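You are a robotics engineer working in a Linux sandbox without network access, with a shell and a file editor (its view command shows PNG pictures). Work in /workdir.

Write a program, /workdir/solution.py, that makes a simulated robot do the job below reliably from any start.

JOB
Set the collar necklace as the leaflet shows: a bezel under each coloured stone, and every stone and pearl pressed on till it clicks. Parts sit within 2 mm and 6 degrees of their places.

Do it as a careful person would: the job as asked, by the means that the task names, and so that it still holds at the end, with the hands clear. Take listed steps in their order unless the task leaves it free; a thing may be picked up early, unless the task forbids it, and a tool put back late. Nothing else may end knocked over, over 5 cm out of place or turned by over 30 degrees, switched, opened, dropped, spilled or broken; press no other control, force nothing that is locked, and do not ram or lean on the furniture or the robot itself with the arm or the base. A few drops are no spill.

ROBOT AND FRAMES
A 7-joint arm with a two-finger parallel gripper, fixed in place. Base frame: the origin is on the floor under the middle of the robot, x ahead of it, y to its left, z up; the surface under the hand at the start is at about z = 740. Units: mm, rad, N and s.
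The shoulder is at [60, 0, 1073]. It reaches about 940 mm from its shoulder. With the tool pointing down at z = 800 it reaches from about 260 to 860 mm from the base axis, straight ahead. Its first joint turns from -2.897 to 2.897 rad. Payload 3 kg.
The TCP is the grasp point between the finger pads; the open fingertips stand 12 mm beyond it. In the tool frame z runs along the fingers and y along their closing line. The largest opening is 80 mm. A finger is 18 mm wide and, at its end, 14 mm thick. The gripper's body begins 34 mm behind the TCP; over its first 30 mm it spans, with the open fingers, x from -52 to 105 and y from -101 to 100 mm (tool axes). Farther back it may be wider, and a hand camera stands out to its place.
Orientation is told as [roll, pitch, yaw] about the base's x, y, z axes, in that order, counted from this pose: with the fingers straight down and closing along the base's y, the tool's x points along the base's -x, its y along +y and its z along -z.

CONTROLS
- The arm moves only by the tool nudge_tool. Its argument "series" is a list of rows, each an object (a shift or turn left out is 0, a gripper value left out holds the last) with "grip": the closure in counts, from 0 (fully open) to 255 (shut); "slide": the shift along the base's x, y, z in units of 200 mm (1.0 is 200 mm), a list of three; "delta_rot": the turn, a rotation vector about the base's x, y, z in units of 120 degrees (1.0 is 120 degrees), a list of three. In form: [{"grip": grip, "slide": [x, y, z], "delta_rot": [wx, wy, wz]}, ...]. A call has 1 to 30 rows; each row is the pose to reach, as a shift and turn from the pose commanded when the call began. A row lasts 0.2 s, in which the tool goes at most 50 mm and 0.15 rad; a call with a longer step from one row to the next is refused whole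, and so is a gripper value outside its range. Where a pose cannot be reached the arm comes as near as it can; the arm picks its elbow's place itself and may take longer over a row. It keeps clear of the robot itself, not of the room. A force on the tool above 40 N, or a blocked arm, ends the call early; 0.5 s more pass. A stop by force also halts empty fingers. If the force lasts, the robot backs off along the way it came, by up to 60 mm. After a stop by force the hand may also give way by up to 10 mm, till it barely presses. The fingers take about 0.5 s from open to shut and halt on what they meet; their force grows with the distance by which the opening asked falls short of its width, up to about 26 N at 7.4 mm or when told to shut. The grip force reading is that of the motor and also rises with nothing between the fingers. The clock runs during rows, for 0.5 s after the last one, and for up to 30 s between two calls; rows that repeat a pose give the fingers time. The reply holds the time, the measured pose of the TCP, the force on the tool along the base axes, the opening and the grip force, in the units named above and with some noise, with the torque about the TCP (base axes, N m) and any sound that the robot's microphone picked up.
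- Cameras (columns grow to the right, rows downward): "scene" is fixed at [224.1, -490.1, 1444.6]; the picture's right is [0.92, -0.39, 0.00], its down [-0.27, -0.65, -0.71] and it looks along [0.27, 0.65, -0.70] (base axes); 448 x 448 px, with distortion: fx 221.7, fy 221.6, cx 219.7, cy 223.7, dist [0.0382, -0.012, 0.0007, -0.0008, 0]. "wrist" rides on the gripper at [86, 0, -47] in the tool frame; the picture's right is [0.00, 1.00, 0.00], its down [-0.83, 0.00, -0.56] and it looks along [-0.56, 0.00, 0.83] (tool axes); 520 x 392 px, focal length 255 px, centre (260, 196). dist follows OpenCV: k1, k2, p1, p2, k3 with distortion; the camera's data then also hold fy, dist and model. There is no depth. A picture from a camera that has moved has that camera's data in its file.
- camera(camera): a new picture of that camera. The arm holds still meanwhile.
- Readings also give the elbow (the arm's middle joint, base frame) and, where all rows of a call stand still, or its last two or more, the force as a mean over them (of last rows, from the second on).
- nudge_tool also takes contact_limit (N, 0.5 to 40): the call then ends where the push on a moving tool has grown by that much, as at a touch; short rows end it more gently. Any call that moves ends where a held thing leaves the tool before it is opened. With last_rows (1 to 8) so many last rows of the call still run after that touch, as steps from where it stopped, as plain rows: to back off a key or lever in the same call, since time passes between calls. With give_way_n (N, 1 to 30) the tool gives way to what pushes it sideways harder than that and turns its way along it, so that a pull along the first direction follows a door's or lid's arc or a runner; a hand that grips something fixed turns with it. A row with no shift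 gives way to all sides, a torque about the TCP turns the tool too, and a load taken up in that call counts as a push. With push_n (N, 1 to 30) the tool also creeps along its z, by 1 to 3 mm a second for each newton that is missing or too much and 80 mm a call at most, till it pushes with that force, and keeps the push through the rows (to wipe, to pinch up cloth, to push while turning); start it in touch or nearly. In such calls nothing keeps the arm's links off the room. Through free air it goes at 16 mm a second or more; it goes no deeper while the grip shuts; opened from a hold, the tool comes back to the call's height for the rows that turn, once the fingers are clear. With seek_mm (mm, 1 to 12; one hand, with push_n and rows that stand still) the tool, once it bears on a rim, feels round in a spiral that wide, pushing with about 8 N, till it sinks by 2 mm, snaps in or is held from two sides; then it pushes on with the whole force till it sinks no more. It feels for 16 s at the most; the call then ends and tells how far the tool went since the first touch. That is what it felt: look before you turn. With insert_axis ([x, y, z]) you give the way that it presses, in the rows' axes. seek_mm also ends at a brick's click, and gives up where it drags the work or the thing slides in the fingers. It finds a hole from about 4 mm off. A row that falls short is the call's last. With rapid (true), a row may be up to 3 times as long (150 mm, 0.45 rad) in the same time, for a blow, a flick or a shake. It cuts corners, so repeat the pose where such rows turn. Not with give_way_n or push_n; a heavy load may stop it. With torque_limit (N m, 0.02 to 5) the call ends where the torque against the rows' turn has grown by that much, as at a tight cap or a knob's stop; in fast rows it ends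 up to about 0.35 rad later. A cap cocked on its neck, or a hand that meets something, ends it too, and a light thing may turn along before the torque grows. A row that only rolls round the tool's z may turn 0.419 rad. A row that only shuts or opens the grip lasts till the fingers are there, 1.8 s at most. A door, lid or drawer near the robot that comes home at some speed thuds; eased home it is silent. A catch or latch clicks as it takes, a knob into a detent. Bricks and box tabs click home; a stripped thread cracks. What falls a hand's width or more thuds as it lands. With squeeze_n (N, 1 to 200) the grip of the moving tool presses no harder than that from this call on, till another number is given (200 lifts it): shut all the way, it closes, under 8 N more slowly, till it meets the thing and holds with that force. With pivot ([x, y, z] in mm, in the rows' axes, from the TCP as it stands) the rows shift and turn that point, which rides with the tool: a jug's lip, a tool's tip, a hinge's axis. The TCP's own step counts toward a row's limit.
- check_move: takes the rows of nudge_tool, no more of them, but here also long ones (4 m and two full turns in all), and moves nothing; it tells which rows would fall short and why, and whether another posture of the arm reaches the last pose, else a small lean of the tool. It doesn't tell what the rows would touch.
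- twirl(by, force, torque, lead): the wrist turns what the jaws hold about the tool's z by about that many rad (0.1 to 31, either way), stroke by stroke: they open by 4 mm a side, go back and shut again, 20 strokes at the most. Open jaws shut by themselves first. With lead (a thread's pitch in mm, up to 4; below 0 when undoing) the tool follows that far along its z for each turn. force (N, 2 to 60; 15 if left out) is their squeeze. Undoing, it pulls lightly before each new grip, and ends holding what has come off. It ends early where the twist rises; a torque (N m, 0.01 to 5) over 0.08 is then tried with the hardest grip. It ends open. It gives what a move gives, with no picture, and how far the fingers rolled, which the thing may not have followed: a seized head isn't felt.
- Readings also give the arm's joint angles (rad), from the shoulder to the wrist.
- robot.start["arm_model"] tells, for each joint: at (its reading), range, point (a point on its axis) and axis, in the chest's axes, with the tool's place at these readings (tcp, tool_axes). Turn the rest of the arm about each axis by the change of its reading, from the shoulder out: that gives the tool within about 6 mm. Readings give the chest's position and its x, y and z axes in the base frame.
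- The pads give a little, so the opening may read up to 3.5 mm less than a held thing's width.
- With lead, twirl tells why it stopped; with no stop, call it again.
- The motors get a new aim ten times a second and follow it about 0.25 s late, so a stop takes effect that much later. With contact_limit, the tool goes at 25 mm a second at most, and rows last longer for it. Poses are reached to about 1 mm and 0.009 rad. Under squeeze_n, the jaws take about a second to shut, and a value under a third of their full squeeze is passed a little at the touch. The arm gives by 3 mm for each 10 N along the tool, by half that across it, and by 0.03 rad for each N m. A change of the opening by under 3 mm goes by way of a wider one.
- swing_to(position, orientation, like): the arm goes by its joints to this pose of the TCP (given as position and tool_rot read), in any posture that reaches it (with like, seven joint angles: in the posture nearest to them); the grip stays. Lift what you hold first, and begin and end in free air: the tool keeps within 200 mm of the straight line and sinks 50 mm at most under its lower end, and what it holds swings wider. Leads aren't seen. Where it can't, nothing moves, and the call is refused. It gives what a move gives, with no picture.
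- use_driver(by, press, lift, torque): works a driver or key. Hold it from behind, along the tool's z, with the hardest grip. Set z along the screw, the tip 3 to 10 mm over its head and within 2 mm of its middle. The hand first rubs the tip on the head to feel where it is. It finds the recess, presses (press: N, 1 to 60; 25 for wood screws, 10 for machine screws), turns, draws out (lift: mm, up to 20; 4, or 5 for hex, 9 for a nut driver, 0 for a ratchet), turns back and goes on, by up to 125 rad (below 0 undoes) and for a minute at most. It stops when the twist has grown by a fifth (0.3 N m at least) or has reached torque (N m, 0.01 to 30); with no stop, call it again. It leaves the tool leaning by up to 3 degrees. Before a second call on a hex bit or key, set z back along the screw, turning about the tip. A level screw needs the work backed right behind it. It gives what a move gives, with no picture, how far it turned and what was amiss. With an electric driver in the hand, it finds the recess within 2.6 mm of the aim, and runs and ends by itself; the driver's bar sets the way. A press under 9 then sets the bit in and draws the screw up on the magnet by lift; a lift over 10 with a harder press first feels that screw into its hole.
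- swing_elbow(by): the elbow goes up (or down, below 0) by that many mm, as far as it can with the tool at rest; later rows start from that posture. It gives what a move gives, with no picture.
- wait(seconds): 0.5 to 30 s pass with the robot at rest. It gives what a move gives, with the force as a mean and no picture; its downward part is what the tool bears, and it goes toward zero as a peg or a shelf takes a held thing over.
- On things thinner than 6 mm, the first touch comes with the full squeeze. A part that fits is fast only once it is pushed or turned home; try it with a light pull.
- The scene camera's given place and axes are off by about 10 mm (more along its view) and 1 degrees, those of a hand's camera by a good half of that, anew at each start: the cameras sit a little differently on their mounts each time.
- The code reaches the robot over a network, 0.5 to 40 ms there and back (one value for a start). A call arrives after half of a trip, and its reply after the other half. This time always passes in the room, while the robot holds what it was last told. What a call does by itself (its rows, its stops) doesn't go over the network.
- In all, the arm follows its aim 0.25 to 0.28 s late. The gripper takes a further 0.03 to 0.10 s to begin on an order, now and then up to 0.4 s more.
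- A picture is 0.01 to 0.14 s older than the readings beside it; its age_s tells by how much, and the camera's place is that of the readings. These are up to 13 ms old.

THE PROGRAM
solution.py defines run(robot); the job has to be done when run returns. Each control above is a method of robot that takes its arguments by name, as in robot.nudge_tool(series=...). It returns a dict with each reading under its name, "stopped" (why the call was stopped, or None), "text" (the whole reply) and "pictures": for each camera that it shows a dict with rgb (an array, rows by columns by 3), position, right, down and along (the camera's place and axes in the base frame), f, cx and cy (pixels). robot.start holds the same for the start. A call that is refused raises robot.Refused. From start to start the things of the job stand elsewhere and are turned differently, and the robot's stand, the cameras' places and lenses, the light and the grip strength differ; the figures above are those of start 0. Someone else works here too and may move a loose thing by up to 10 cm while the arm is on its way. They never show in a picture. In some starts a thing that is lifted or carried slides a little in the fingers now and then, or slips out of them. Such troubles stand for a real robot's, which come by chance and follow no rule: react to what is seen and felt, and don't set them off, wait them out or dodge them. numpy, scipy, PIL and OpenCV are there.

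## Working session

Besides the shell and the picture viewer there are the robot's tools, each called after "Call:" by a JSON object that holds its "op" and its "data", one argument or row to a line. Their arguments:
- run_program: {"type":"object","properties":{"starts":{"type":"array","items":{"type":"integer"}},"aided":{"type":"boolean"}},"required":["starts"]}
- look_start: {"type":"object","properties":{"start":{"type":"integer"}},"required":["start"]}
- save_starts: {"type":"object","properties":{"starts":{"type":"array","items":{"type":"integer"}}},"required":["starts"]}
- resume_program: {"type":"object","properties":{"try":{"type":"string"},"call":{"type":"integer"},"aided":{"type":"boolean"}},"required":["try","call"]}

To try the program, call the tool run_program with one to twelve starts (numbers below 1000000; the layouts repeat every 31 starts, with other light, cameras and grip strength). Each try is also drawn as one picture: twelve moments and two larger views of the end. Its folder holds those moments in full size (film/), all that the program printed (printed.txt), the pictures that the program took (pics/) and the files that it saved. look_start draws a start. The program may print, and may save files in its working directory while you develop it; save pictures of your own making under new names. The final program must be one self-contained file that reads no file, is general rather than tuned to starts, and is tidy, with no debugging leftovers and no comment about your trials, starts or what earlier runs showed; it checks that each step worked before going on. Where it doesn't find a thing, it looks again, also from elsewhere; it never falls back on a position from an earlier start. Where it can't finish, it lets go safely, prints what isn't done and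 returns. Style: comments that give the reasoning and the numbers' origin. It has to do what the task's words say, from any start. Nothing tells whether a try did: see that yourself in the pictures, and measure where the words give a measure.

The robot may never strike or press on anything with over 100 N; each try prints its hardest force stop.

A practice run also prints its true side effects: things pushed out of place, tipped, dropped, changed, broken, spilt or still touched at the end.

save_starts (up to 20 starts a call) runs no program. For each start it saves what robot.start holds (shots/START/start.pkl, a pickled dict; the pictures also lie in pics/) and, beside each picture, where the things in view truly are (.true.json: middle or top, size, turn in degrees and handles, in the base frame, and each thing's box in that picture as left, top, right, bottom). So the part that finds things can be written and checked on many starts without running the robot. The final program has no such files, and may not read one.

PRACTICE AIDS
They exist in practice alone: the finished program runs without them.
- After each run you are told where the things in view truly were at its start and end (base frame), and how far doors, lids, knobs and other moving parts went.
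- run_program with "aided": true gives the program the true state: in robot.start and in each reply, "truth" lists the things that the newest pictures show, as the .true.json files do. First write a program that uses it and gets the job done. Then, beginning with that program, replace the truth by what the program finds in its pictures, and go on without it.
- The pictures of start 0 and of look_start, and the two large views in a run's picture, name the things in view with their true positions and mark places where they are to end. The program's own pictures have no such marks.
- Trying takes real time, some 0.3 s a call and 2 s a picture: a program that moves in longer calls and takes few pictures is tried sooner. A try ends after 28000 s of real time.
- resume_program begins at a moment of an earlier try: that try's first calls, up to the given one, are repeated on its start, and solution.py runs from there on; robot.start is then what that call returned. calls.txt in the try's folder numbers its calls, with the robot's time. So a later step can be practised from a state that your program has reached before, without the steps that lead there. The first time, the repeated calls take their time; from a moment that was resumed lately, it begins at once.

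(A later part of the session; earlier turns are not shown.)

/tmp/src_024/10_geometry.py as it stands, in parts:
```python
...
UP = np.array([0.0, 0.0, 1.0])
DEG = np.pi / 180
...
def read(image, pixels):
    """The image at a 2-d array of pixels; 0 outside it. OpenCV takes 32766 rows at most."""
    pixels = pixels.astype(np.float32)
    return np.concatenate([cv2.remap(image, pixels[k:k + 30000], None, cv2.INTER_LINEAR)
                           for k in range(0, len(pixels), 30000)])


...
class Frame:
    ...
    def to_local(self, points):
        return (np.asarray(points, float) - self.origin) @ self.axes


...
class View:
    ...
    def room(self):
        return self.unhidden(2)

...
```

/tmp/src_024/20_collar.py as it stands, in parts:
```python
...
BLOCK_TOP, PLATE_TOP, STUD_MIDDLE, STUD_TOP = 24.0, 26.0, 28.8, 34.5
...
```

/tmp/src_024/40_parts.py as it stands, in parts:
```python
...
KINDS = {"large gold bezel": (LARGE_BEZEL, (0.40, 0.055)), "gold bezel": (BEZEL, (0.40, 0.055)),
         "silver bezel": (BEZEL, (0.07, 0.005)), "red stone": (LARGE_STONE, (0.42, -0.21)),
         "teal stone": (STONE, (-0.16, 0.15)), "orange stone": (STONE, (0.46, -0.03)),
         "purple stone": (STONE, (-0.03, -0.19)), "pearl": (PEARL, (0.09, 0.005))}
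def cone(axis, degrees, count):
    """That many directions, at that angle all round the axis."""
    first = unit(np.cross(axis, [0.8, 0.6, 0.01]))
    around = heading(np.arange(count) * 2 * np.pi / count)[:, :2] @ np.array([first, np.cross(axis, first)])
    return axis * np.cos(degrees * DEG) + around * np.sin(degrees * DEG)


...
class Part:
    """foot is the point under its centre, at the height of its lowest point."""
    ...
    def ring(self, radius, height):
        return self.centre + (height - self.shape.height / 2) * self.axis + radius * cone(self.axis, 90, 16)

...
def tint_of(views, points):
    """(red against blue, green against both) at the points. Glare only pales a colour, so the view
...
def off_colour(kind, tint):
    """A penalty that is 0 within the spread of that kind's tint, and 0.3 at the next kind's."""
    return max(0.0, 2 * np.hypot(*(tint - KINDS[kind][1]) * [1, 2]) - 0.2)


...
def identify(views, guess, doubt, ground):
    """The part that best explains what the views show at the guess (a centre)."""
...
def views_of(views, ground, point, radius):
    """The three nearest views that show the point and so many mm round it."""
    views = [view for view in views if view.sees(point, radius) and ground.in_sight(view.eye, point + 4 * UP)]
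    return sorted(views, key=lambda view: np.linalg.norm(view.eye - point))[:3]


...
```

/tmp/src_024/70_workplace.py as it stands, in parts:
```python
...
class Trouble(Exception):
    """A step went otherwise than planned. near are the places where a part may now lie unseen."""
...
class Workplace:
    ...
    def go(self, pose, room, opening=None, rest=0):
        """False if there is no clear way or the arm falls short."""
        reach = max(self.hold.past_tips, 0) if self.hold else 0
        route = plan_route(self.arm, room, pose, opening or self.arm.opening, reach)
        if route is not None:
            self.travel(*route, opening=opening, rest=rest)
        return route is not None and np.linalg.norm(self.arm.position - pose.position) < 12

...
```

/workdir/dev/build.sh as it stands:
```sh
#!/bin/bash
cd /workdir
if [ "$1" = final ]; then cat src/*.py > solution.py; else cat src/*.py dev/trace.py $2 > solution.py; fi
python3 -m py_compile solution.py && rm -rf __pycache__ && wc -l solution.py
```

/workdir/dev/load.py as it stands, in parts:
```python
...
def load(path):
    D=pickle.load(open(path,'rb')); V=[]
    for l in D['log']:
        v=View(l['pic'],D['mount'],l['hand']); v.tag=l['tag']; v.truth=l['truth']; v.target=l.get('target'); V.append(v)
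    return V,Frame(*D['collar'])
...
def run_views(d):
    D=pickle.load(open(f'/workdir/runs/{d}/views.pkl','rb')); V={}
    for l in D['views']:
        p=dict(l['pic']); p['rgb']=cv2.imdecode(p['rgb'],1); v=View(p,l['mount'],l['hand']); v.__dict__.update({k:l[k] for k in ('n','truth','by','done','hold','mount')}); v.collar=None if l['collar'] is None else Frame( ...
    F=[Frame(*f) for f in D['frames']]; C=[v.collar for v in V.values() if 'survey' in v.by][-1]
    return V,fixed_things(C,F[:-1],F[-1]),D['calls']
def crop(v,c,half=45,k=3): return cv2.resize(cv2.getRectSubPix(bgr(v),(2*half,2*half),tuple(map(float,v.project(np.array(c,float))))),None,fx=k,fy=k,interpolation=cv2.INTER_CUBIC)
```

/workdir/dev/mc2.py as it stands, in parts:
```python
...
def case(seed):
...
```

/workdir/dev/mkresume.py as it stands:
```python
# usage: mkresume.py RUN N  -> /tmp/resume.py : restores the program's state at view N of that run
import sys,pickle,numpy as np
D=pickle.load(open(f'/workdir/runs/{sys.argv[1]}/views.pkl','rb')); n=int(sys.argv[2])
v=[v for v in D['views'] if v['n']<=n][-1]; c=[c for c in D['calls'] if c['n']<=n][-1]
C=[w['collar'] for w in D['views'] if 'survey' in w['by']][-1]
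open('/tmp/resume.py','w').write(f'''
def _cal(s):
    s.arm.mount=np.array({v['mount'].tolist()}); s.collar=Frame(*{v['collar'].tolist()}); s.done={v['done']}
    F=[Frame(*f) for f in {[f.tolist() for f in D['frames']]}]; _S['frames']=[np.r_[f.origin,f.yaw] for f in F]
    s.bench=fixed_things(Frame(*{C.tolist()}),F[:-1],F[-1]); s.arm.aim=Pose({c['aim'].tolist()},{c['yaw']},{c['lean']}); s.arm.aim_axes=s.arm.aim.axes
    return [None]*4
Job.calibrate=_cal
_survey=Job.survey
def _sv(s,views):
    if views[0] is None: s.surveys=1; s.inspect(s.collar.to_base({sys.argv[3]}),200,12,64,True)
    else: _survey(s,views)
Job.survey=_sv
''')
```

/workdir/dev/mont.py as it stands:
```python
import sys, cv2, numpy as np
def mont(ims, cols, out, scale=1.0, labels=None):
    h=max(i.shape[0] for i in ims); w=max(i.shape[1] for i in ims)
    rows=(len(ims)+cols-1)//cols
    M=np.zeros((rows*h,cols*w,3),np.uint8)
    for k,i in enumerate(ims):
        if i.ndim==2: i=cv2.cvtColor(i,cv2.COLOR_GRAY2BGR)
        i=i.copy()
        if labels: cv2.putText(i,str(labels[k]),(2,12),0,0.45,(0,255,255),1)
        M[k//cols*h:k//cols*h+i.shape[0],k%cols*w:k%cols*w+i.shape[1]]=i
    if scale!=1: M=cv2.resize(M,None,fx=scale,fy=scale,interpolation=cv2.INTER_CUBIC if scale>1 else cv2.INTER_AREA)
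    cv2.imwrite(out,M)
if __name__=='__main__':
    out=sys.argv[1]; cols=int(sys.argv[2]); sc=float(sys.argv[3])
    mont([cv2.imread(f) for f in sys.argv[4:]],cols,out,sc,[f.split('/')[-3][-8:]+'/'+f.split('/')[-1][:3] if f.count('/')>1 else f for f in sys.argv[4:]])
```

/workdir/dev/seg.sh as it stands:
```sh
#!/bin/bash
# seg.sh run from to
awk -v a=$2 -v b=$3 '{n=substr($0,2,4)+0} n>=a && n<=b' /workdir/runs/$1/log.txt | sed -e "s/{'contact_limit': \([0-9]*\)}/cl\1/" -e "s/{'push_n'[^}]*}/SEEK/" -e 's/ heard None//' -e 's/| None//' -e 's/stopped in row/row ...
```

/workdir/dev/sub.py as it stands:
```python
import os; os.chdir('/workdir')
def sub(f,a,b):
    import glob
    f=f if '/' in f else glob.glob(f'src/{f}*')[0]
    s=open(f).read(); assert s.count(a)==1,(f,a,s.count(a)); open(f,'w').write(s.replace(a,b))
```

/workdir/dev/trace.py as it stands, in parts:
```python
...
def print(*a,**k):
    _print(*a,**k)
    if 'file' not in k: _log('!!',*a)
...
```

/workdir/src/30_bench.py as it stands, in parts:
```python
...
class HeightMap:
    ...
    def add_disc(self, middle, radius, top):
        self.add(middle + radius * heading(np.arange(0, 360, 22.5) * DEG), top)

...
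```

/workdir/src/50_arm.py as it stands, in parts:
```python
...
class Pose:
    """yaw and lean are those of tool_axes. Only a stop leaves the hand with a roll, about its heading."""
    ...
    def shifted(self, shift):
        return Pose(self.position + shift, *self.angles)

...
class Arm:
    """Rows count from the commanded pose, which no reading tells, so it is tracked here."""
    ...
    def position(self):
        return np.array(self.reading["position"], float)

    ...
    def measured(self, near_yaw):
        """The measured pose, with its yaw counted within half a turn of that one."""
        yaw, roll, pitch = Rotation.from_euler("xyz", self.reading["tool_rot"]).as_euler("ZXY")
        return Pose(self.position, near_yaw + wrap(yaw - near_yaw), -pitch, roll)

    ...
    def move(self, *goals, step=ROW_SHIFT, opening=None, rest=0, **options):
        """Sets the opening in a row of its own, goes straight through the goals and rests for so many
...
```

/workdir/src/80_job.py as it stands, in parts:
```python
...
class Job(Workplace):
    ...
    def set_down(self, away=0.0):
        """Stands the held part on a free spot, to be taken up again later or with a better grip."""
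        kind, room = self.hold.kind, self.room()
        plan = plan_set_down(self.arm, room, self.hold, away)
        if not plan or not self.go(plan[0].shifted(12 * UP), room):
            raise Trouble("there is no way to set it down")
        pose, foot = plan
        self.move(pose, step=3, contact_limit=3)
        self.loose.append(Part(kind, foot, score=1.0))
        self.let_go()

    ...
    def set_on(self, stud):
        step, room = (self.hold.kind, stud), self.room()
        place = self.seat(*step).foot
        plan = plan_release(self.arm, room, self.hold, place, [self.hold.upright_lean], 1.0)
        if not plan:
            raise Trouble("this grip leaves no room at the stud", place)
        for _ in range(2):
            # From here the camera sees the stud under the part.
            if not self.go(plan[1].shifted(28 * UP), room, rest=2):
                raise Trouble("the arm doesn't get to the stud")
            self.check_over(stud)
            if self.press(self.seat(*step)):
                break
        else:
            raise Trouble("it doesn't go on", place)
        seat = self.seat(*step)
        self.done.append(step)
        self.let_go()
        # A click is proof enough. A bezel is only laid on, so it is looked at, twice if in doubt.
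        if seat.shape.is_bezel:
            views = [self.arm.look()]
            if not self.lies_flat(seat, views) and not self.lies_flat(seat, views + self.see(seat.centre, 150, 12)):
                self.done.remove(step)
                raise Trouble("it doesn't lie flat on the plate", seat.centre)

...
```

```bash
cd /workdir; diff -r /tmp/src_024 src | head -120; wc -l solution.py; tail -5 solution.py
```

```text
diff -r /tmp/src_024/30_bench.py src/30_bench.py
13,14c13,15
< # The bench's front edge, and how far the hand may go to either side: a wall and a basket stand beyond.
< FRONT_EDGE, WORK_HALF_WIDTH = -196, 630
---
> # The bench's front edge, and how far it is free to either side: beyond, a wall stands to the right and a
> # basket to the left, whose contents reach less than 100 mm high.
> FRONT_EDGE, FREE_HALF_WIDTH, BASKET_TOP = -196, 650, 100
85c86
< HAND_BODY = np.vstack([spread((-52, 52, 7), (-101, 101, 15), [-34]), spread((70, 105, 3), (-45, 45, 7), [-34]),
---
> HAND_BODY = np.vstack([spread((-52, 52, 7), (-101, 101, 15), [-34]), spread((70, 105, 3), (-24, 24, 5), [-34]),
164,165c165,166
<     for side in (-1, 1):
<         things.add_box(collar, -350, 550, side * WORK_HALF_WIDTH, side * 750, 600)
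---
>     for side, top in ((-1, 600), (1, BASKET_TOP)):
>         things.add_box(collar, -350, 550, side * FREE_HALF_WIDTH, side * 750, top)
diff -r /tmp/src_024/50_arm.py src/50_arm.py
11a12,13
> # Upper arm and forearm together are this long (from the arm model). An easy stretch leaves room to correct a pose.
> FULL_STRETCH, EASY_STRETCH = 719, 705
73,74c75,76
<         """From shoulder to wrist. The wrist is 207 mm up the tool and 88 mm across it, toward the
<         shoulder; upper arm and forearm together are 719 mm long (all from the arm model)."""
---
>         """From shoulder to wrist. By the arm model, the wrist is 207 mm up the tool and 88 mm across it,
>         toward the shoulder."""
85c87
<     def reaches(self, position, yaw, lean, stretch=705):
---
>     def reaches(self, position, yaw, lean, stretch=EASY_STRETCH):
diff -r /tmp/src_024/55_routes.py src/55_routes.py
12c12,13
<     slips has little height to fall; then ways that are higher or drawn back from the leaflet."""
---
>     slips has little height to fall; then ways that are higher or drawn back toward the shoulder, which
>     leads away from the leaflet, the wall and the end of the arm's reach."""
14c15
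<         return pose.at_height(max(z, pose.position[2])).shifted(-back * room.collar.axes[:, 0])
---
>         return pose.at_height(max(z, pose.position[2])).shifted(-back * heading(arm.bearing(pose.position)))
24c25
<         reached = (stretch < 717) & (stretch > 200)
---
>         reached = (stretch < FULL_STRETCH - 1) & (stretch > 200)
diff -r /tmp/src_024/60_grips.py src/60_grips.py
15a16,19
> # The gaps between a part and the two pads on the way down, and their cost. With one gap wide the hand stays
> # 20 mm farther from what is in its way, and that finger pushes the part to the middle as it shuts.
> USUAL_GAPS = (4, 4, 0), (2.2, 2.2, 10)
> LAST_GAPS = (2.2, 2.2, 0), (1.5, 1.5, 10), (3, 43, 20), (43, 3, 20)
67c71
< def plan_grasp(arm, room, part, failed_yaws, step=15, gaps=((4.0, 0), (2.2, 10))):
---
> def plan_grasp(arm, room, part, failed_yaws, step=15, gaps=USUAL_GAPS):
70,71c74
<     degrees of tilt left over, or what is worth as much. step is that of the search in degrees; gaps are
<     those between pad and part on the way down, each with its cost."""
---
>     degrees of tilt left over, or what is worth as much. step is that of the search in degrees."""
87c90
<         positions = part.centre - axes[..., 0] * across[:, None] - axes[..., 2] * depth[:, None]
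---
>         centred = part.centre - axes[..., 0] * across[:, None] - axes[..., 2] * depth[:, None]
89,90c92,94
<         for gap, price in gaps:
<             lift, tight = room_to_work(room, positions, axes, width, width + 2 * gap)
---
>         for left, right, price in gaps:
>             positions, opening = centred + axes[..., 1] * (left - right) / 2, width + left + right
>             lift, tight = room_to_work(room, positions, axes, width, opening)
96a101
>                     + 3 * np.maximum(arm.stretch(raised, axes) - EASY_STRETCH, 0)
100,101c105,106
<             for k in np.flatnonzero((bite > 1.8) & arm.reaches(raised, yaw, leans)):
<                 plans.append((cost[k], raised[k], yaw, leans[k], width + 2 * gap, width))
---
>             for k in np.flatnonzero((bite > 1.8) & arm.reaches(raised, yaw, leans, FULL_STRETCH - 2)):
>                 plans.append((cost[k], raised[k], yaw, leans[k], opening, width))
165c170,171
<     good = np.flatnonzero(arm.reaches(positions, yaws, leans) & (room_to_work(room, positions, axes, 0, 0)[0] == 0))
---
>     good = np.flatnonzero(arm.reaches(positions, yaws, leans, FULL_STRETCH - 2)
>                           & (room_to_work(room, positions, axes, 0, 0)[0] == 0))
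diff -r /tmp/src_024/80_job.py src/80_job.py
75,76c75
<         plan = (plan_grasp(arm, room, part, failed)
<                 or plan_grasp(arm, room, part, failed, step=4, gaps=((2.2, 0), (1.5, 10))))
---
>         plan = plan_grasp(arm, room, part, failed) or plan_grasp(arm, room, part, failed, step=4, gaps=LAST_GAPS)
1762 solution.py
    arm.move(arm.aim.at_height(1050))
    for yaw,lean in ((45,0),(135,0),(225,0),(225,-44)):
        arm.move(Pose([360,380,1030],yaw*DEG,lean*DEG),rest=2)
        out.append((robot.camera(camera='scene')['pictures']['scene'],arm.position,arm.axes))
    pickle.dump(out,open('hand.pkl','wb'))
```

```bash
cd /workdir; export OMP_NUM_THREADS=1 OPENBLAS_NUM_THREADS=1; cat > /tmp/a.py <<'E'
import sys; sys.argv=['x']
src=open('/workdir/dev/mc2.py').read().split("if __name__")[0]; exec(src)
_pr=plan_route; _ps=plan_set_down
def plan_route(arm,room,goal,opening,reach=0.0):
    r=_pr(arm,room,goal,opening,reach); C=room.collar
    f=lambda p:(C.to_local(p.position).round().tolist(),round((p.yaw-C.yaw)/DEG),round(p.lean/DEG))
    print('route',f(arm.aim),'->',f(goal),opening,None if r is None else [f(p)[0] for p in r]); return r
def plan_set_down(*a):
    r=_ps(*a); print('set down',r is not None); return r
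print(case(264))
E
python3 /tmp/a.py; cat src/55_routes.py | sed -n 1,42p
```

```text
route ([-100.0, -0.0, 88.0], 0, 0) -> ([178.0, -334.0, 80.0], -90, -20) 80 [[-100.0, -0.0, 130.0], [121.0, -316.0, 130.0], [178.0, -334.0, 130.0], [178.0, -334.0, 80.0]]
route ([178.0, -334.0, 80.0], -90, -20) -> ([178.0, -272.0, 64.0], 86, 23) 80 None
route ([178.0, -334.0, 80.0], -90, -20) -> ([168.0, -287.0, 106.0], 60, 10) 80 [[178.0, -334.0, 180.0], [121.0, -316.0, 180.0], [110.0, -271.0, 180.0], [168.0, -287.0, 180.0], [168.0, -287.0, 106.0]]
route ([168.0, -287.0, 106.0], 60, 10) -> ([178.0, -272.0, 26.0], 84, 23) 31.4 [[168.0, -287.0, 180.0], [178.0, -272.0, 180.0], [178.0, -272.0, 26.0]]
set down True
route ([178.0, -272.0, 16.0], 84, 23) -> ([29.0, -267.0, 34.0], 84, 23) 27.0 None
{'seed': 264, 'kind': 'silver bezel', 'p': [178, -270], 'd': 752, 'moved': True, 'leaf': [59, -251], 'log': [' no way to set it down'], 'bad': set(), 'rows': 65, 'cpu': 10.569162601}


def hand_is_clear(room, positions, axes, opening, reach=0.0):
    """For each pose: do the hand, the fingers and a part that reaches so far past the fingertips
    pass over the map, with 12 mm to spare sideways for the corners that the arm cuts?"""
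    fingers = np.vstack(both_fingers(FINGER, opening) + [[[x, 0, TIP + reach] for x in (-14, 0, 14)]])
    return room.clearance(positions, axes, np.vstack([HAND_BODY, fingers]), 12) > 7


def plan_route(arm, room, goal, opening, reach=0.0):
    """Waypoints to the goal, or None. The lowest way that is clear comes first, so that a part that
    slips has little height to fall; then ways that are higher or drawn back toward the shoulder, which
    leads away from the leaflet, the wall and the end of the arm's reach."""
    def drawn_back(pose, z, back):
        return pose.at_height(max(z, pose.position[2])).shifted(-back * heading(arm.bearing(pose.position)))

    def clear(way):
        poses = [pose for a, b in zip(way, way[1:]) for pose in a.steps_to(b, 12)]
        positions, axes = np.array([p.position for p in poses]), np.array([p.axes for p in poses])
        # Straight up from the start and straight down to the goal is the caller's to check.
        upright = [np.linalg.norm((positions - end.position)[:, :2], axis=1) < 0.5 for end in (way[0], way[-1])]
        alike = [np.abs(axes - end.axes).max((1, 2)) < 1e-6 for end in (way[0], way[-1])]
        exempt = (upright[0] & alike[0]) | (upright[1] & alike[1])
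        stretch = arm.stretch(positions, axes)
        reached = (stretch < FULL_STRETCH - 1) & (stretch > 200)
        return (exempt | reached & hand_is_clear(room, positions, axes, opening, reach)).all()

    start, bench = arm.aim, room.collar.origin[2]
    for back_start, back_goal in ((0, 0), (60, 0), (0, 60), (60, 60), (130, 130), (220, 220)):
        for height in (0, 45, 55, 65, 75, 95, 130, 180):
            z = bench + height
            way = [start, drawn_back(start, z, 0), drawn_back(start, z, back_start),
                   drawn_back(goal, z, back_goal), drawn_back(goal, z, 0), goal]
            way = [start] + [b for a, b in zip(way, way[1:])
                             if np.abs(b.position - a.position).max() > 0.01 or np.abs(b.axes - a.axes).max() > 1e-6]
            if len(way) == 1 or clear(way):
                return way[1:]
    return None


def viewpoints(arm, room, target, half, distance, slant, yaws, yaw_weight):
    """Poses that see the target and `half` mm round it about as asked, toward one of the yaws, and are
```

```bash
cd /workdir; export OMP_NUM_THREADS=1 OPENBLAS_NUM_THREADS=1; python3 - <<'E'
exec(open('/workdir/dev/sub.py').read())
sub('55','(0, 45, 55, 65, 75, 95, 130, 180)','(0, 45, 55, 65, 75, 95, 130, 180, 280)')
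E
python3 /tmp/a.py | tail -1
python3 dev/mkresume.py 025_start25 155 '[61,517,0]'; cat > /tmp/resume.py <<E
$(sed -e '/^_survey/,$d' -e 's/ s.arm.aim=Pose.*$/ s.arm.aim=s.arm.measured(s.collar.yaw+75*DEG)/' /tmp/resume.py)
_survey=Job.survey
def _sv(s,views):
    if views[0] is None: s.surveys=1; s.loose=[Part('silver bezel',np.array([49.,872,739.6]),score=1.)]
    else: _survey(s,views)
Job.survey=_sv
STEPS=STEPS[:7]
E
cat /tmp/resume.py | cut -c1-220; dev/build.sh x /tmp/resume.py; sed -n 183,190p runs/024_start25/calls.txt
```

```text
{'seed': 264, 'kind': 'silver bezel', 'p': [178, -270], 'd': 752, 'moved': True, 'leaf': [59, -251], 'log': ['down', 'OK'], 'bad': set(), 'rows': 127, 'cpu': 7.817332340999999}

_survey=Job.survey
def _sv(s,views):
    if views[0] is None: s.surveys=1; s.loose=[Part('silver bezel',np.array([49.,872,739.6]),score=1.)]
    else: _survey(s,views)
Job.survey=_sv
STEPS=STEPS[:7]
1860 solution.py
183 252.1 s camera
184 253.6 s nudge_tool
185 253.6 s camera
186 255.8 s nudge_tool
187 255.8 s camera
188 258.9 s nudge_tool
189 258.9 s camera
190 260.7 s nudge_tool
```

```bash
cd /workdir; python3 dev/mkresume.py 025_start25 155 '[61,517,0]'; sed -e '/^_survey/,$d' -e 's/ s.arm.aim=Pose.*$/ s.arm.aim=s.arm.measured(s.collar.yaw)/' /tmp/resume.py > /tmp/r2.py; cat >> /tmp/r2.py <<'E'
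_survey=Job.survey
def _sv(s,views):
    if views[0] is None: s.surveys=1; s.loose=[Part('silver bezel',np.array([49.,872,739.6]),score=1.)]
    else: _survey(s,views)
Job.survey=_sv
STEPS=STEPS[:7]
_init=Arm.__init__
def _ini(s,r):
    r.start=dict(r.start); r.start.setdefault('arm_model',{'point':[[60.,0,0]]}); _init(s,r)
Arm.__init__=_ini
E
cut -c1-200 /tmp/r2.py; dev/build.sh x /tmp/r2.py
```

```text
def _cal(s):
    s.arm.mount=np.array([-3.0590317774989746, 6.494122376101448, -1.7387679934290157, -0.0021479324814230863, -0.004874854947923239, -0.002956144269259245]); s.collar=Frame(*[371.09932188404406, 463.
    F=[Frame(*f) for f in [[552.3749782674745, 261.01189171861427, 739.5355036365934, 0.672230777915802], [163.89562859802152, 622.765409158872, 739.5355036365934, 0.7769505330354618], [472.7445779277
    s.bench=fixed_things(Frame(*[371.29932188404405, 462.84036261732024, 739.5355036365934, 0.7856771792954335]),F[:-1],F[-1]); s.arm.aim=s.arm.measured(s.collar.yaw)
    return [None]*4
Job.calibrate=_cal
_survey=Job.survey
def _sv(s,views):
    if views[0] is None: s.surveys=1; s.loose=[Part('silver bezel',np.array([49.,872,739.6]),score=1.)]
    else: _survey(s,views)
Job.survey=_sv
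STEPS=STEPS[:7]
_init=Arm.__init__
def _ini(s,r):
    r.start=dict(r.start); r.start.setdefault('arm_model',{'point':[[60.,0,0]]}); _init(s,r)
Arm.__init__=_ini
1870 solution.py
```

Call:
{"op": "resume_program", "data": {
  "try": "024_start25",
  "call": 189,
  "aided": true
}}

```text
start 25: the program ran to its end; ended at 1759 s after 791 calls; force stops 0; side effects: none; picture: runs/029_start25/film.png
truly, at the start (base frame, mm): bezel middle [541.0, 365.0, 750.0], turned 127.0 degrees; bezel middle [614.0, 238.0, 750.0], turned -70.0 degrees; bezel middle [106.0, 833.0, 744.0], turned -94.0 degrees; large bezel middle [620.0, 96.0, 744.0], turned -170.0 degrees; bezel middle [450.0, 116.0, 744.0], turned -158.0 degrees; bezel middle [181.0, 521.0, 750.0], turned -123.0 degrees; bezel middle [434.0, 283.0, 750.0], turned 12.0 degrees; snap stone middle [37.0, 756.0, 749.0], turned 129.0 degrees; snap stone middle [85.0, 612.0, 755.0], turned 172.0 degrees; snap stone middle [72.0, 670.0, 755.0], turned 134.0 degrees; large snap stone middle [400.0, 203.0, 749.0], turned 111.0 degrees; snap stone middle [477.0, 227.0, 755.0], turned -72.0 degrees; snap stone middle [247.0, 621.0, 755.0], turned -68.0 degrees; snap stone middle [350.0, 238.0, 749.0], turned -65.0 degrees; snap pearl middle [754.0, 250.0, 747.0], turned 44.0 degrees; snap pearl middle [135.0, 785.0, 747.0], turned 100.0 degrees
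truly, at the end (base frame, mm): bezel middle [327.0, 360.0, 770.0], turned -153.0 degrees; bezel middle [260.0, 459.0, 770.0], turned -70.0 degrees; bezel middle [47.0, 749.0, 753.0], turned -108.0 degrees; large bezel middle [293.0, 384.0, 770.0], turned 150.0 degrees; bezel middle [269.0, 418.0, 770.0], turned 122.0 degrees; bezel middle [368.0, 351.0, 770.0], turned -123.0 degrees; bezel middle [410.0, 357.0, 770.0], turned 13.0 degrees; snap stone middle [36.0, 758.0, 749.0], turned 129.0 degrees; snap stone middle [85.0, 612.0, 755.0], turned 172.0 degrees; snap stone middle [72.0, 670.0, 755.0], turned 134.0 degrees; large snap stone middle [400.0, 203.0, 749.0], turned 111.0 degrees; snap stone middle [477.0, 227.0, 755.0], turned -72.0 degrees; snap stone middle [247.0, 621.0, 755.0], turned -68.0 degrees; snap stone middle [350.0, 238.0, 749.0], turned -65.0 degrees; snap pearl middle [754.0, 250.0, 747.0], turned 44.0 degrees; snap pearl middle [135.0, 785.0, 747.0], turned 100.0 degrees
silver bezel for stud 4: the silver bezel is not where it was seen
silver bezel for stud 6: it is no longer there
silver bezel for stud 6: none was found
silver bezel for stud 6: none was found
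silver bezel for stud 6: it is no longer there
silver bezel for stud 6: none was found
silver bezel for stud 6: none was found
silver bezel for stud 6: none was found
silver bezel for stud 6: none was found
silver bezel for stud 6: it is no longer there
silver bezel for stud 6: none was found
silver bezel for stud 6: it is no longer there
silver bezel for stud 6: none was found
silver bezel for stud 6: none was found
silver bezel for stud 6: none was found
silver bezel for stud 6: none was found
silver bezel for stud 6: none was found
Not done: silver bezel on stud 6.
6 of 7 parts are set.
wall 1888 sim 1759.0
```

```bash
cd /workdir; head -32 runs/029_start25/log.txt | cut -c1-230; grep -o 's.done=.*' /tmp/r2.py
```

```text
[   0  258.9] == silver bezel 4
[   2  263.7]   inspect [61.3, 516.6, 3.5] 150 1 cpu 0.4 [('silver bezel', 1.19, 7)]
[   2  263.7]   grasp  ('[58.1, 514.6, 16.0] yaw 225 lean -36', 8.0)
[   4  266.5]   study silver bezel [60.9, 516.8, 5.3] tilt 8 sc 0.75 TRUE bezel d=[0.4, 0.2, -0.8] tilt=0 z=[740.0, 748.0] 2
[   4  266.5]   grasp  ('[58.4, 514.3, 16.0] yaw 225 lean -36', 8.0)
[   6  268.2]    call {'contact_limit': 4} pos [58.9, 514.9, 26.9] F [-0.6, 0.4, -0.1] w 36.2 0.0 heard None | None
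[   7  269.0]    call {'contact_limit': 4} pos [58.0, 514.2, 27.1] F [0.1, 0.5, -0.3] w 36.2 0.0 heard None | None
[   8  269.7]    call {'contact_limit': 4} pos [57.7, 515.2, 15.8] F [0.2, 0.6, 0.5] w 36.2 0.1 heard None | None
[   9  271.9]   holds 26.0 off [-2.9, 0.0, 10.7] axis [0.63, -0.12, -0.77] true=False
[   9  271.9]   set down [-34.5, 426.2, 16.0] yaw 225 lean -39
[  11  273.8]    call {'contact_limit': 3} pos [-34.1, 426.4, 30.6] F [0.7, -0.6, 1.2] w 26.0 22.2 heard None | stopped in row 2: CONTACT
[  13  276.8] == silver bezel 4
[  17  285.6]   untwist [0.778, -0.173, 0.216, 2.236, 0.035, 1.335, -0.03] -> [0.977, -0.168, 0.026, 2.238, 0.002, 1.333, -0.007] err [-0.7 -0.  -0.3] None
[  19  289.4]   inspect [-31.3, 429.4, 3.5] 150 1 cpu 0.3 []
[  19  289.4] !! silver bezel for stud 4: the silver bezel is not where it was seen
[  22  291.7]   inspect [-31.3, 429.4, 0.0] 250 1 cpu 0.8 [('teal stone', 0.62, 2), ('pearl', 0.49, 2)]
[  22  291.7] == silver bezel 4
[  24  294.0]   inspect [60.1, 393.6, 6.8] 150 1 cpu 0.2 [('pearl', 0.73, 2)]
[  26  295.8]   inspect [-65.0, 357.3, 14.9] 150 1 cpu 0.4 [('teal stone', 0.64, 3)]
[  28  297.5]   inspect [-97.4, 307.4, 14.9] 150 1 cpu 0.3 [('orange stone', 0.82, 2)]
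[  31  302.0]   untwist [1.077, -0.175, -0.072, 2.244, -0.007, 1.332, 0.01] -> [0.984, -0.166, 0.017, 2.236, 0.002, 1.333, 0.002] err [ 0.2  0.2 -0.3] None
[  33  303.0]   collar 0.55 [-1.4 -1.4] 0.0
[  33  303.0]   collar 0.56 [-0.7  0.7] 0.0
[  37  307.5]   collar 0.4 [1.1 0.3] 0.0
[  37  307.5]   collar 0.43 [0.3 0. ] 0.0
[  39  309.8] leaflet [134.0, -9.5, 0.0] 0.19
[  57  327.6] board [-15.2, -270.7, 0.0] 0.14
[  57  327.6] board [-34.0, 259.5, 0.0] 0.13
[  57  327.6] survey 12 cpu 32
[  57  327.6]      orange stone [24.1, 200.3, 14.7] tilt 1 sc 0.89 TRUE snap stone d=[-0.2, -0.9, 0.8] tilt=0 z=[746.0, 763.0]
[  57  327.6]      orange stone [-97.6, 308.0, 14.7] tilt 1 sc 0.80 TRUE snap stone d=[-0.0, 0.0, 0.7] tilt=0 z=[746.0, 763.0]
[  57  327.6]      pearl [-168.8, 133.6, 6.7] tilt 1 sc 0.81 TRUE snap pearl d=[0.0, -0.4, 0.8] tilt=0 z=[740.0, 753.0]
s.done=[('large gold bezel', 3), ('gold bezel', 1), ('gold bezel', 5), ('silver bezel', 0), ('silver bezel', 2)]
```

```bash
cd /workdir; python3 - <<'E'
exec(open('/workdir/dev/sub.py').read())
sub('80','''        plan = plan_set_down(self.arm, room, self.hold, away)
        if not plan or not self.go(plan[0].shifted(12 * UP), room):
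            raise Trouble("there is no way to set it down")
        pose, foot = plan
        self.move(pose, step=3, contact_limit=3)
''','''        for _ in range(2):
            plan = plan_set_down(self.arm, room, self.hold, away)
            # The slow way down begins above the tallest part.
            if not plan or not self.go(plan[0].shifted(21 * UP), room):
                raise Trouble("there is no way to set it down")
            pose, foot = plan
            self.move(pose, step=3, contact_limit=3)
            # A touch that comes early by nearly a bezel's height is on a part that isn't in the map.
            if self.arm.position[2] < pose.position[2] + 5.5:
                break
            room.add_disc(foot, 30, BLOCK_TOP)
''')
E
sed -i "s/('silver bezel', 2)\]/('silver bezel', 2), ('silver bezel', 4)]/" /tmp/r2.py; echo 'TRIES=3' >> /tmp/r2.py; dev/build.sh x /tmp/r2.py
```

```text
1877 solution.py
```

Call:
{"op": "resume_program", "data": {
  "try": "024_start25",
  "call": 189,
  "aided": true
}}

```text
start 25: the program ran to its end; ended at 322 s after 45 calls; force stops 0; side effects: none; picture: runs/030_start25/film.png
truly, at the start (base frame, mm): bezel middle [541.0, 365.0, 750.0], turned 127.0 degrees; bezel middle [614.0, 238.0, 750.0], turned -70.0 degrees; bezel middle [106.0, 833.0, 744.0], turned -94.0 degrees; large bezel middle [620.0, 96.0, 744.0], turned -170.0 degrees; bezel middle [450.0, 116.0, 744.0], turned -158.0 degrees; bezel middle [181.0, 521.0, 750.0], turned -123.0 degrees; bezel middle [434.0, 283.0, 750.0], turned 12.0 degrees; snap stone middle [37.0, 756.0, 749.0], turned 129.0 degrees; snap stone middle [85.0, 612.0, 755.0], turned 172.0 degrees; snap stone middle [72.0, 670.0, 755.0], turned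 134.0 degrees; large snap stone middle [400.0, 203.0, 749.0], turned 111.0 degrees; snap stone middle [477.0, 227.0, 755.0], turned -72.0 degrees; snap stone middle [247.0, 621.0, 755.0], turned -68.0 degrees; snap stone middle [350.0, 238.0, 749.0], turned -65.0 degrees; snap pearl middle [754.0, 250.0, 747.0], turned 44.0 degrees; snap pearl middle [135.0, 785.0, 747.0], turned 100.0 degrees
truly, at the end (base frame, mm): bezel middle [327.0, 360.0, 770.0], turned -153.0 degrees; bezel middle [260.0, 459.0, 770.0], turned -70.0 degrees; bezel middle [266.0, 500.0, 770.0], turned -32.0 degrees; large bezel middle [293.0, 384.0, 770.0], turned 150.0 degrees; bezel middle [269.0, 418.0, 770.0], turned 122.0 degrees; bezel middle [368.0, 351.0, 770.0], turned -123.0 degrees; bezel middle [410.0, 357.0, 770.0], turned 13.0 degrees; snap stone middle [36.0, 756.0, 749.0], turned 129.0 degrees; snap stone middle [85.0, 612.0, 755.0], turned 172.0 degrees; snap stone middle [72.0, 670.0, 755.0], turned 134.0 degrees; large snap stone middle [400.0, 203.0, 749.0], turned 111.0 degrees; snap stone middle [477.0, 227.0, 755.0], turned -72.0 degrees; snap stone middle [247.0, 621.0, 755.0], turned -68.0 degrees; snap stone middle [350.0, 238.0, 749.0], turned -65.0 degrees; snap pearl middle [754.0, 250.0, 747.0], turned 44.0 degrees; snap pearl middle [135.0, 785.0, 747.0], turned 100.0 degrees
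7 of 7 parts are set.
wall 59 sim 322.1
```

```bash
cd /workdir; head -40 $(ls -d runs/*_start25 | tail -1)/log.txt | cut -c1-200; dev/build.sh
```

```text
[   0  258.9] == silver bezel 6
[   2  263.7]   inspect [61.3, 516.6, 3.5] 150 1 cpu 0.3 [('silver bezel', 1.33, 5)]
[   2  263.7]   grasp  ('[58.2, 514.5, 16.0] yaw 225 lean -36', 8.0)
[   4  266.2]   study silver bezel [60.9, 516.8, 3.5] tilt 0 sc 0.91 TRUE bezel d=[0.4, 0.1, 1.0] tilt=0 z=[740.0, 748.0] 2
[   4  266.2]   grasp  ('[58.4, 514.3, 16.0] yaw 225 lean -36', 8.0)
[   6  267.9]    call {'contact_limit': 4} pos [58.7, 515.3, 16.2] F [0.2, -0.5, -0.7] w 35.0 0.1 heard None | None
[   7  270.1]   holds 26.0 off [-5.3, 0.0, 11.8] axis [0.59, -0.0, -0.81] true=False
[   7  270.1]   set down [-33.2, 427.6, 16.2] yaw 225 lean -36
[   9  271.8]    call {'contact_limit': 3} pos [-33.3, 428.8, 33.1] F [-0.3, 0.2, 0.9] w 26.0 22.3 heard None | stopped in row 3: CONTACT
[   9  273.0]   set down [-93.2, 397.6, 16.2] yaw 225 lean -36
[  11  274.4]    call {'contact_limit': 3} pos [-92.9, 397.7, 16.6] F [-0.3, -0.1, 0.2] w 26.0 22.0 heard None | None
[  13  278.6] == silver bezel 6
[  17  287.4]   untwist [0.723, -0.173, 0.269, 2.238, 0.044, 1.333, -0.035] -> [0.908, -0.166, 0.091, 2.236, 0.014, 1.335, -0.014] err [-0.1  0.4  0. ] None
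[  19  291.0]   inspect [-91.3, 399.4, 3.5] 150 1 cpu 0.4 [('silver bezel', 0.76, 3), ('teal stone', 0.74, 2)]
[  19  291.0]   grasp  ('[-90.2, 401.1, 14.6] yaw 0 lean 2', 8.0)
[  21  292.9]   study silver bezel [-89.8, 401.1, 4.1] tilt 3 sc 0.65 TRUE bezel d=[0.1, -0.4, 0.4] tilt=0 z=[740.0, 747.0] 2
[  21  292.9]   grasp  ('[-90.2, 401.1, 14.6] yaw 0 lean 2', 8.0)
[  23  294.7]    call {'contact_limit': 4} pos [-90.2, 400.9, 25.4] F [0.3, 0.1, 0.4] w 35.2 0.1 heard None | None
[  24  295.4]    call {'contact_limit': 4} pos [-89.3, 401.3, 14.5] F [-0.5, -0.5, 0.4] w 35.2 0.1 heard None | None
[  25  297.7]   holds 26.3 off [0.9, -0.0, 10.4] axis [0.0, -0.03, -1.0] true=True
[  26  300.5]   over TRUE bezel d=[-0.0, -0.3, -0.1] tilt=2 z=[794.0, 803.0]
[  27  300.5]   collar 0.37 [-0.1  0.7] 0.0
[  28  300.5]    call {'contact_limit': 4} pos [-48.2, 101.5, 51.6] F [-0.2, 0.2, -0.3] w 26.3 22.2 heard None | None
[  29  301.8]    call {'contact_limit': 4} pos [-47.1, 101.7, 50.3] F [-0.2, 0.2, -1.8] w 26.3 21.2 heard None | None
[  30  302.7]    call {'contact_limit': 4} pos [-48.2, 101.4, 51.8] F [-0.6, 0.2, 0.6] w 26.3 22.1 heard None | None
[  31  303.4]    call {'contact_limit': 4} pos [-47.4, 102.1, 51.6] F [-0.1, 0.7, 0.5] w 26.3 21.9 heard None | None
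[  32  304.2]    call {'contact_limit': 9} pos [-46.9, 101.9, 41.6] F [-0.5, -0.2, 0.8] w 26.4 21.8 heard None | stopped in row 10: CONTACT
[  32  307.1]   pressed True off [0.3, 0.7, 1.4] [-47.5, 101.7, 41.6] yaw 60 lean -0 TRUE bezel d=[0.8, -0.1, 2.0] tilt=5 z=[766.0, 777.0]
[  35  309.1]   flat True [0.2, 0.1, 0.4] silver bezel [-47.8, 100.7, 29.8] tilt 2 sc 0.94 TRUE bezel d=[0.6, -1.2, 0.7] tilt=0 z=[766.0, 774.0]
[  35  309.1] !! 7 of 7 parts are set.
[  38  313.9]   untwist [0.55, -0.187, 0.433, 2.236, 0.073, 1.339, -0.066] -> [0.934, -0.166, 0.066, 2.236, 0.01, 1.335, -0.014] err [ 0.2  0.2 -0.1] None
[  40  315.7]   collar 0.5 [-0.7 -2.1] 0.0
[  40  315.7]   collar 0.5 [-0.7  0.7] 0.0
[  44  320.1]   collar 0.37 [1.3 0.1] 0.0
[  44  320.1]   collar 0.36 [0. 0.] 0.0
1859 solution.py
```

Call:
{"op": "run_program", "data": {
  "starts": [24],
  "aided": true
}}

```text
start 24: the program ran to its end; ended at 1092 s after 671 calls; force stops 0; side effects: none; picture: runs/031_start24/film.png
truly, at the start (base frame, mm): bezel middle [637.0, 343.0, 750.0], turned 0.0 degrees; bezel middle [607.0, 265.0, 750.0], turned 120.0 degrees; bezel middle [286.0, 708.0, 750.0], turned 83.0 degrees; large bezel middle [688.0, 103.0, 744.0], turned -50.0 degrees; bezel middle [513.0, 291.0, 750.0], turned -109.0 degrees; bezel middle [772.0, 302.0, 748.0], turned 49.0 degrees; snap stone middle [341.0, 730.0, 755.0], turned -166.0 degrees; snap stone middle [249.0, 544.0, 755.0], turned 32.0 degrees; snap stone middle [370.0, 613.0, 752.0], turned -69.0 degrees; large snap stone middle [523.0, 225.0, 749.0], turned -33.0 degrees; snap stone middle [722.0, 144.0, 749.0], turned -114.0 degrees; snap stone middle [673.0, 407.0, 751.0], turned 72.0 degrees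; snap pearl middle [830.0, 257.0, 747.0], turned 34.0 degrees; snap pearl middle [116.0, 611.0, 747.0], turned -14.0 degrees; collar necklace middle [451.0, 472.0, 769.0], turned -45.0 degrees; setting block middle [453.0, 474.0, 756.0], turned -45.0 degrees
truly, at the end (base frame, mm): bezel middle [375.0, 454.0, 770.0], turned -69.0 degrees; bezel middle [474.0, 386.0, 770.0], turned 119.0 degrees; bezel middle [515.0, 393.0, 770.0], turned 33.0 degrees; large bezel middle [399.0, 418.0, 770.0], turned -140.0 degrees; bezel middle [434.0, 396.0, 770.0], turned -69.0 degrees; bezel middle [280.0, 719.0, 750.0], turned 76.0 degrees; bezel middle [372.0, 535.0, 770.0], turned 96.0 degrees; snap stone middle [372.0, 535.0, 778.0], turned -171.0 degrees; snap stone middle [474.0, 386.0, 778.0], turned 22.0 degrees; snap stone middle [434.0, 395.0, 778.0], turned -94.0 degrees; large snap stone middle [399.0, 418.0, 779.0], turned -29.0 degrees; snap stone middle [375.0, 453.0, 778.0], turned -72.0 degrees; snap stone middle [170.0, 707.0, 755.0], turned 113.0 degrees; snap stone middle [516.0, 393.0, 778.0], turned 70.0 degrees; snap pearl middle [440.0, 427.0, 776.0], turned 33.0 degrees; snap pearl middle [490.0, 419.0, 776.0], turned 31.0 degrees
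truly, parts that move: white carton back bottom flap turns from 90 (shut) to 0 (open) degrees: 0 at the start, 0 to 0 on the way, 0 at the end; white carton front bottom flap turns from 90 (shut) to 0 (open) degrees: 0 at the start, 0 to 0 on the way, 0 at the end; white carton left bottom flap turns from 90 (shut) to 0 (open) degrees: 0 at the start, 0 to 0 on the way, 0 at the end
gold bezel for stud 5: the fingers can't take it where it lies
gold bezel for stud 5: the fingers can't take it where it lies
gold bezel for stud 5: from close by it is a silver bezel
gold bezel for stud 5: from close by it is a silver bezel
gold bezel for stud 5: from close by it is a silver bezel
gold bezel for stud 5: from close by it is a silver bezel
gold bezel for stud 5: from close by it is a silver bezel
gold bezel for stud 5: from close by it is a silver bezel
gold bezel for stud 5: from close by it is a silver bezel
gold bezel for stud 5: from close by it is a silver bezel
gold bezel for stud 5: from close by it is a silver bezel
gold bezel for stud 5: from close by it is a silver bezel
gold bezel for stud 5: from close by it is a silver bezel
gold bezel for stud 5: from close by it is a silver bezel
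gold bezel for stud 5: from close by it is a silver bezel
gold bezel for stud 5: from close by it is a silver bezel
silver bezel for stud 6: the silver bezel is not where it was seen
Not done: gold bezel on stud 5.
Not done: orange stone on stud 5.
16 of 18 parts are set.
wall 1334 sim 1091.9
```

```bash
cd /workdir; dev/seg.sh 031_start24 68 150 200 | grep -v 'call cl' | head -70; grep -n 'study' runs/031_start24/log.txt | sed -n 6,24p | cut -c1-170
```

```text
69   flat True [0.0,0.0,0.4] gold bezel [-81.7,-76.2,29.8] tilt 2 sc 0.68 TRUE bezel d=[-0.1,-0.8,0.2] tilt=0 z=[766.0,774.0]
69 == gold bezel 5
72   inspect [129.7,343.5,3.7] 150 1 cpu 0.3 [('gold bezel',1.02,0)]
72   grasp  None
72   grasp FINE None
72 !! gold bezel for stud 5: the fingers can't take it where it lies
72   grasp FINE ('[125.9,343.4,16.0] yaw 176 lean -40',8.0)
74   grasp  ('[51.0,360.0,20.6] yaw 180 lean -12',8.0)
76   study pearl [52.1,360.0,12.7] tilt 1 sc 0.83 TRUE snap pearl d=[0.4,0.6,0.3] tilt=0 z=[746.0,759.0] 2
76   grasp  ('[50.9,360.0,20.6] yaw 180 lean -12',8.0)
81   holds 13.9 off [-0.3,0.0,8.3] axis [0.22,0.01,-0.98] true=False
81   set down [-33.1,235.3,20.8] yaw 180 lean -13
85 == gold bezel 5
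87   inspect [129.7,343.2,3.5] 150 1 cpu 0.3 [('gold bezel',1.07,1)]
87   grasp  None
87   grasp FINE None
87 !! gold bezel for stud 5: the fingers can't take it where it lies
87   grasp FINE ('[126.1,343.8,16.0] yaw 176 lean -40',8.0)
89   grasp  ('[66.9,260.5,25.5] yaw 0 lean -1',8.0)
91   study purple stone [67.1,260.4,14.9] tilt 3 sc 0.42 TRUE snap stone d=[0.2,0.2,0.0] tilt=0 z=[746.0,763.0] 2
91   grasp  ('[66.7,260.4,25.7] yaw 0 lean 2',8.0)
95   holds 18.1 off [-0.2,0.0,10.7] axis [-0.0,0.03,-1.0] true=True
95   set down [-76.8,310.3,25.4] yaw 0 lean 0
99 == gold bezel 5
102   inspect [129.9,343.6,3.7] 150 1 cpu 0.3 [('gold bezel',1.06,1)]
102   grasp  None
102   grasp FINE ('[126.0,343.8,16.0] yaw 176 lean -40',4.4)
104 !! gold bezel for stud 5: from close by it is a silver bezel
105 == gold bezel 5
108   inspect [69.0,-346.7,7.5] 150 1 cpu 0.3 [('silver bezel',0.66,18)]
110   inspect [13.4,284.3,9.8] 150 1 cpu 0.3 [('silver bezel',0.96,1)]
112   inspect [-121.6,-171.1,9.7] 150 1 cpu 0.5 [('silver bezel',0.96,0)]
114   inspect [2.5,-222.4,9.7] 150 1 cpu 0.2 [('silver bezel',0.98,1)]
116   inspect [129.8,343.6,4.0] 150 1 cpu 0.2 [('gold bezel',0.84,1)]
119   inspect [130.4,343.6,3.8] 150 1 cpu 0.3 [('gold bezel',0.96,0)]
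119   grasp  None
119   grasp FINE ('[126.2,343.8,16.0] yaw 176 lean -40',4.4)
121 !! gold bezel for stud 5: from close by it is a silver bezel
126   untwist [1.29,-0.042,-0.396,2.091,-0.012,1.353,0.023] -> [0.955,-0.038,-0.065,2.089,0.0,1.353,0.01] err [-0.2  0.4 -0.1] None
128   collar 0.6 [-1.4  0. ] 0.0
128   collar 0.59 [2.8 1.4] 0.0
132   collar 0.4 [1.1 0.3] 0.0
132   collar 0.48 [-0.  -0.3] 0.0
134 leaflet [131.0,71.5,0.0] 0.18
303:[ 395  727.1]   study silver bezel [-121.1, -170.6, 9.7] tilt 1 sc 0.74 TRUE bezel d=[-0.4, -0.8, 0.3] tilt=0 z=[746.0, 753.0] 2
319:[ 412  747.3]   study silver bezel [3.3, -223.1, 9.7] tilt 1 sc 1.08 TRUE bezel d=[-0.5, -0.4, 0.3] tilt=0 z=[746.0, 753.0] 2
337:[ 431  777.9]   study silver bezel [129.1, 343.9, 3.7] tilt 1 sc 0.93 TRUE bezel d=[-0.1, 0.3, 0.3] tilt=0 z=[740.0, 747.0] 2
353:[ 450  809.1]   study silver bezel [69.8, -346.1, 7.8] tilt 20 sc 0.58 TRUE bezel d=[-0.1, -0.9, 0.2] tilt=19 z=[740.0, 756.0] 2
362:[ 461  822.4]   study silver bezel [28.2, -339.6, 10.0] tilt 2 sc 1.10 TRUE bezel d=[-0.1, -1.0, 0.0] tilt=0 z=[746.0, 753.0] 2
379:[ 479  843.5]   study red stone [-161.2, -226.0, 9.3] tilt 1 sc 0.53 TRUE large snap stone d=[-0.2, -0.0, -0.3] tilt=0 z=[740.0, 758.0] 2
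395:[ 496  867.4]   study teal stone [4.5, 157.2, 11.8] tilt 25 sc 0.51 TRUE snap stone d=[-0.3, 0.1, 0.1] tilt=25 z=[738.0, 765.0] 2
404:[ 507  887.2]   study teal stone [-0.9, 205.6, 14.9] tilt 2 sc 0.77 TRUE snap stone d=[-0.2, -0.3, 0.1] tilt=0 z=[746.0, 763.0] 2
422:[ 526  909.4]   study teal stone [-86.8, -483.5, 8.7] tilt 1 sc 0.59 TRUE snap stone d=[-0.5, -0.1, 0.3] tilt=0 z=[740.0, 757.0] 2
436:[ 541  928.5]   study orange stone [-128.4, 193.8, 14.7] tilt 1 sc 0.73 TRUE snap stone d=[-0.0, -0.6, 0.3] tilt=0 z=[746.0, 763.0] 2
451:[ 557  948.0]   study purple stone [73.2, -201.9, 11.2] tilt 19 sc 0.60 TRUE snap stone d=[-0.1, -0.4, -0.2] tilt=22 z=[739.0, 764.0] 2
465:[ 572  967.2]   study purple stone [-77.2, 310.7, 14.7] tilt 1 sc 0.73 TRUE snap stone d=[-0.1, -0.5, 0.3] tilt=0 z=[746.0, 763.0] 2
484:[ 592  991.0]   study pearl [-29.6, 235.7, 12.7] tilt 1 sc 0.88 TRUE snap pearl d=[-0.2, -0.1, 0.3] tilt=0 z=[746.0, 759.0] 2
501:[ 610 1013.9]   study pearl [77.9, -419.7, 6.7] tilt 1 sc 0.67 TRUE snap pearl d=[0.2, -0.3, 0.3] tilt=0 z=[740.0, 753.0] 2
510:[ 621 1028.0]   study pearl [-0.9, -416.0, 6.8] tilt 2 sc 0.73 TRUE snap pearl d=[-0.5, -0.2, 0.2] tilt=0 z=[740.0, 753.0] 2
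523:[ 635 1046.8]   study pearl [-176.0, 336.4, 6.8] tilt 2 sc 0.86 TRUE snap pearl d=[-0.1, -0.9, 0.2] tilt=0 z=[740.0, 753.0] 2
538:[ 651 1066.8]   study pearl [-99.3, 430.8, 6.8] tilt 2 sc 0.81 TRUE snap pearl d=[-0.5, -0.8, 0.2] tilt=0 z=[740.0, 753.0] 2
```

```bash
cd /workdir; cat > /tmp/a.py <<'E'
exec(open('/workdir/dev/load.py').read())
V,G,calls=run_views('031_start24'); C=G.collar
c=np.array([326,833,743.5]); T=[]
for n in (72,102,104,116,119,121):
    v=V[n]; T.append(crop(v,c,40,4))
    P=Part('gold bezel',np.array([326,833,740.]))
    face=np.vstack([P.ring(r*13.5,0.7*6.9) for r in (0.5,0.7)])
    print(n,v.by,C.to_local(v.eye).round(),tint_of([v],face).round(2),bool(views_of([v],G,c,8)))
for vs in ([V[102]],[V[104]],[V[102],V[104]]):
    guess=P.centre; tint=tint_of(vs, guess + np.vstack([r * cone(UP, 90, 12) for r in (6.5, 8)])); print(tint.round(2),[(k,round(off_colour(k,tint),2)) for k in sorted(KINDS, key=lambda kind: off_colour(kind, tint))[:4]])
    q=identify(vs,guess,4,G); print(q.kind,q.score)
cv2.imwrite('/tmp/m.png',np.vstack([np.hstack(T[:3]),np.hstack(T[3:])]))
E
python3 /tmp/a.py
```

```text
72 ['attempt', 'locate', 'inspect', 'see'] [144. 339. 158.] [0. 0.] True
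102 ['attempt', 'locate', 'inspect', 'see'] [145. 340. 157.] [ 0. -0.] True
104 ['work', 'attempt', 'pick', 'hover'] [161. 339. 160.] [ 0.01 -0.  ] True
116 ['choose', 'search', 'inspect', 'see'] [ 19. 348. 113.] [0.4  0.04] True
119 ['attempt', 'locate', 'inspect', 'see'] [145. 339. 158.] [0. 0.] True
121 ['work', 'attempt', 'pick', 'hover'] [161. 338. 160.] [0. 0.] True
[ 0. -0.] [('silver bezel', 0.0), ('pearl', 0.0), ('teal stone', np.float64(0.49)), ('purple stone', np.float64(0.56))]
silver bezel 1.0496009505945747
[ 0.01 -0.  ] [('silver bezel', 0.0), ('pearl', 0.0), ('teal stone', np.float64(0.49)), ('purple stone', np.float64(0.56))]
silver bezel 1.060722182894979
[ 0. -0.] [('silver bezel', 0.0), ('pearl', 0.0), ('teal stone', np.float64(0.49)), ('purple stone', np.float64(0.56))]
silver bezel 1.0248462125534936
```

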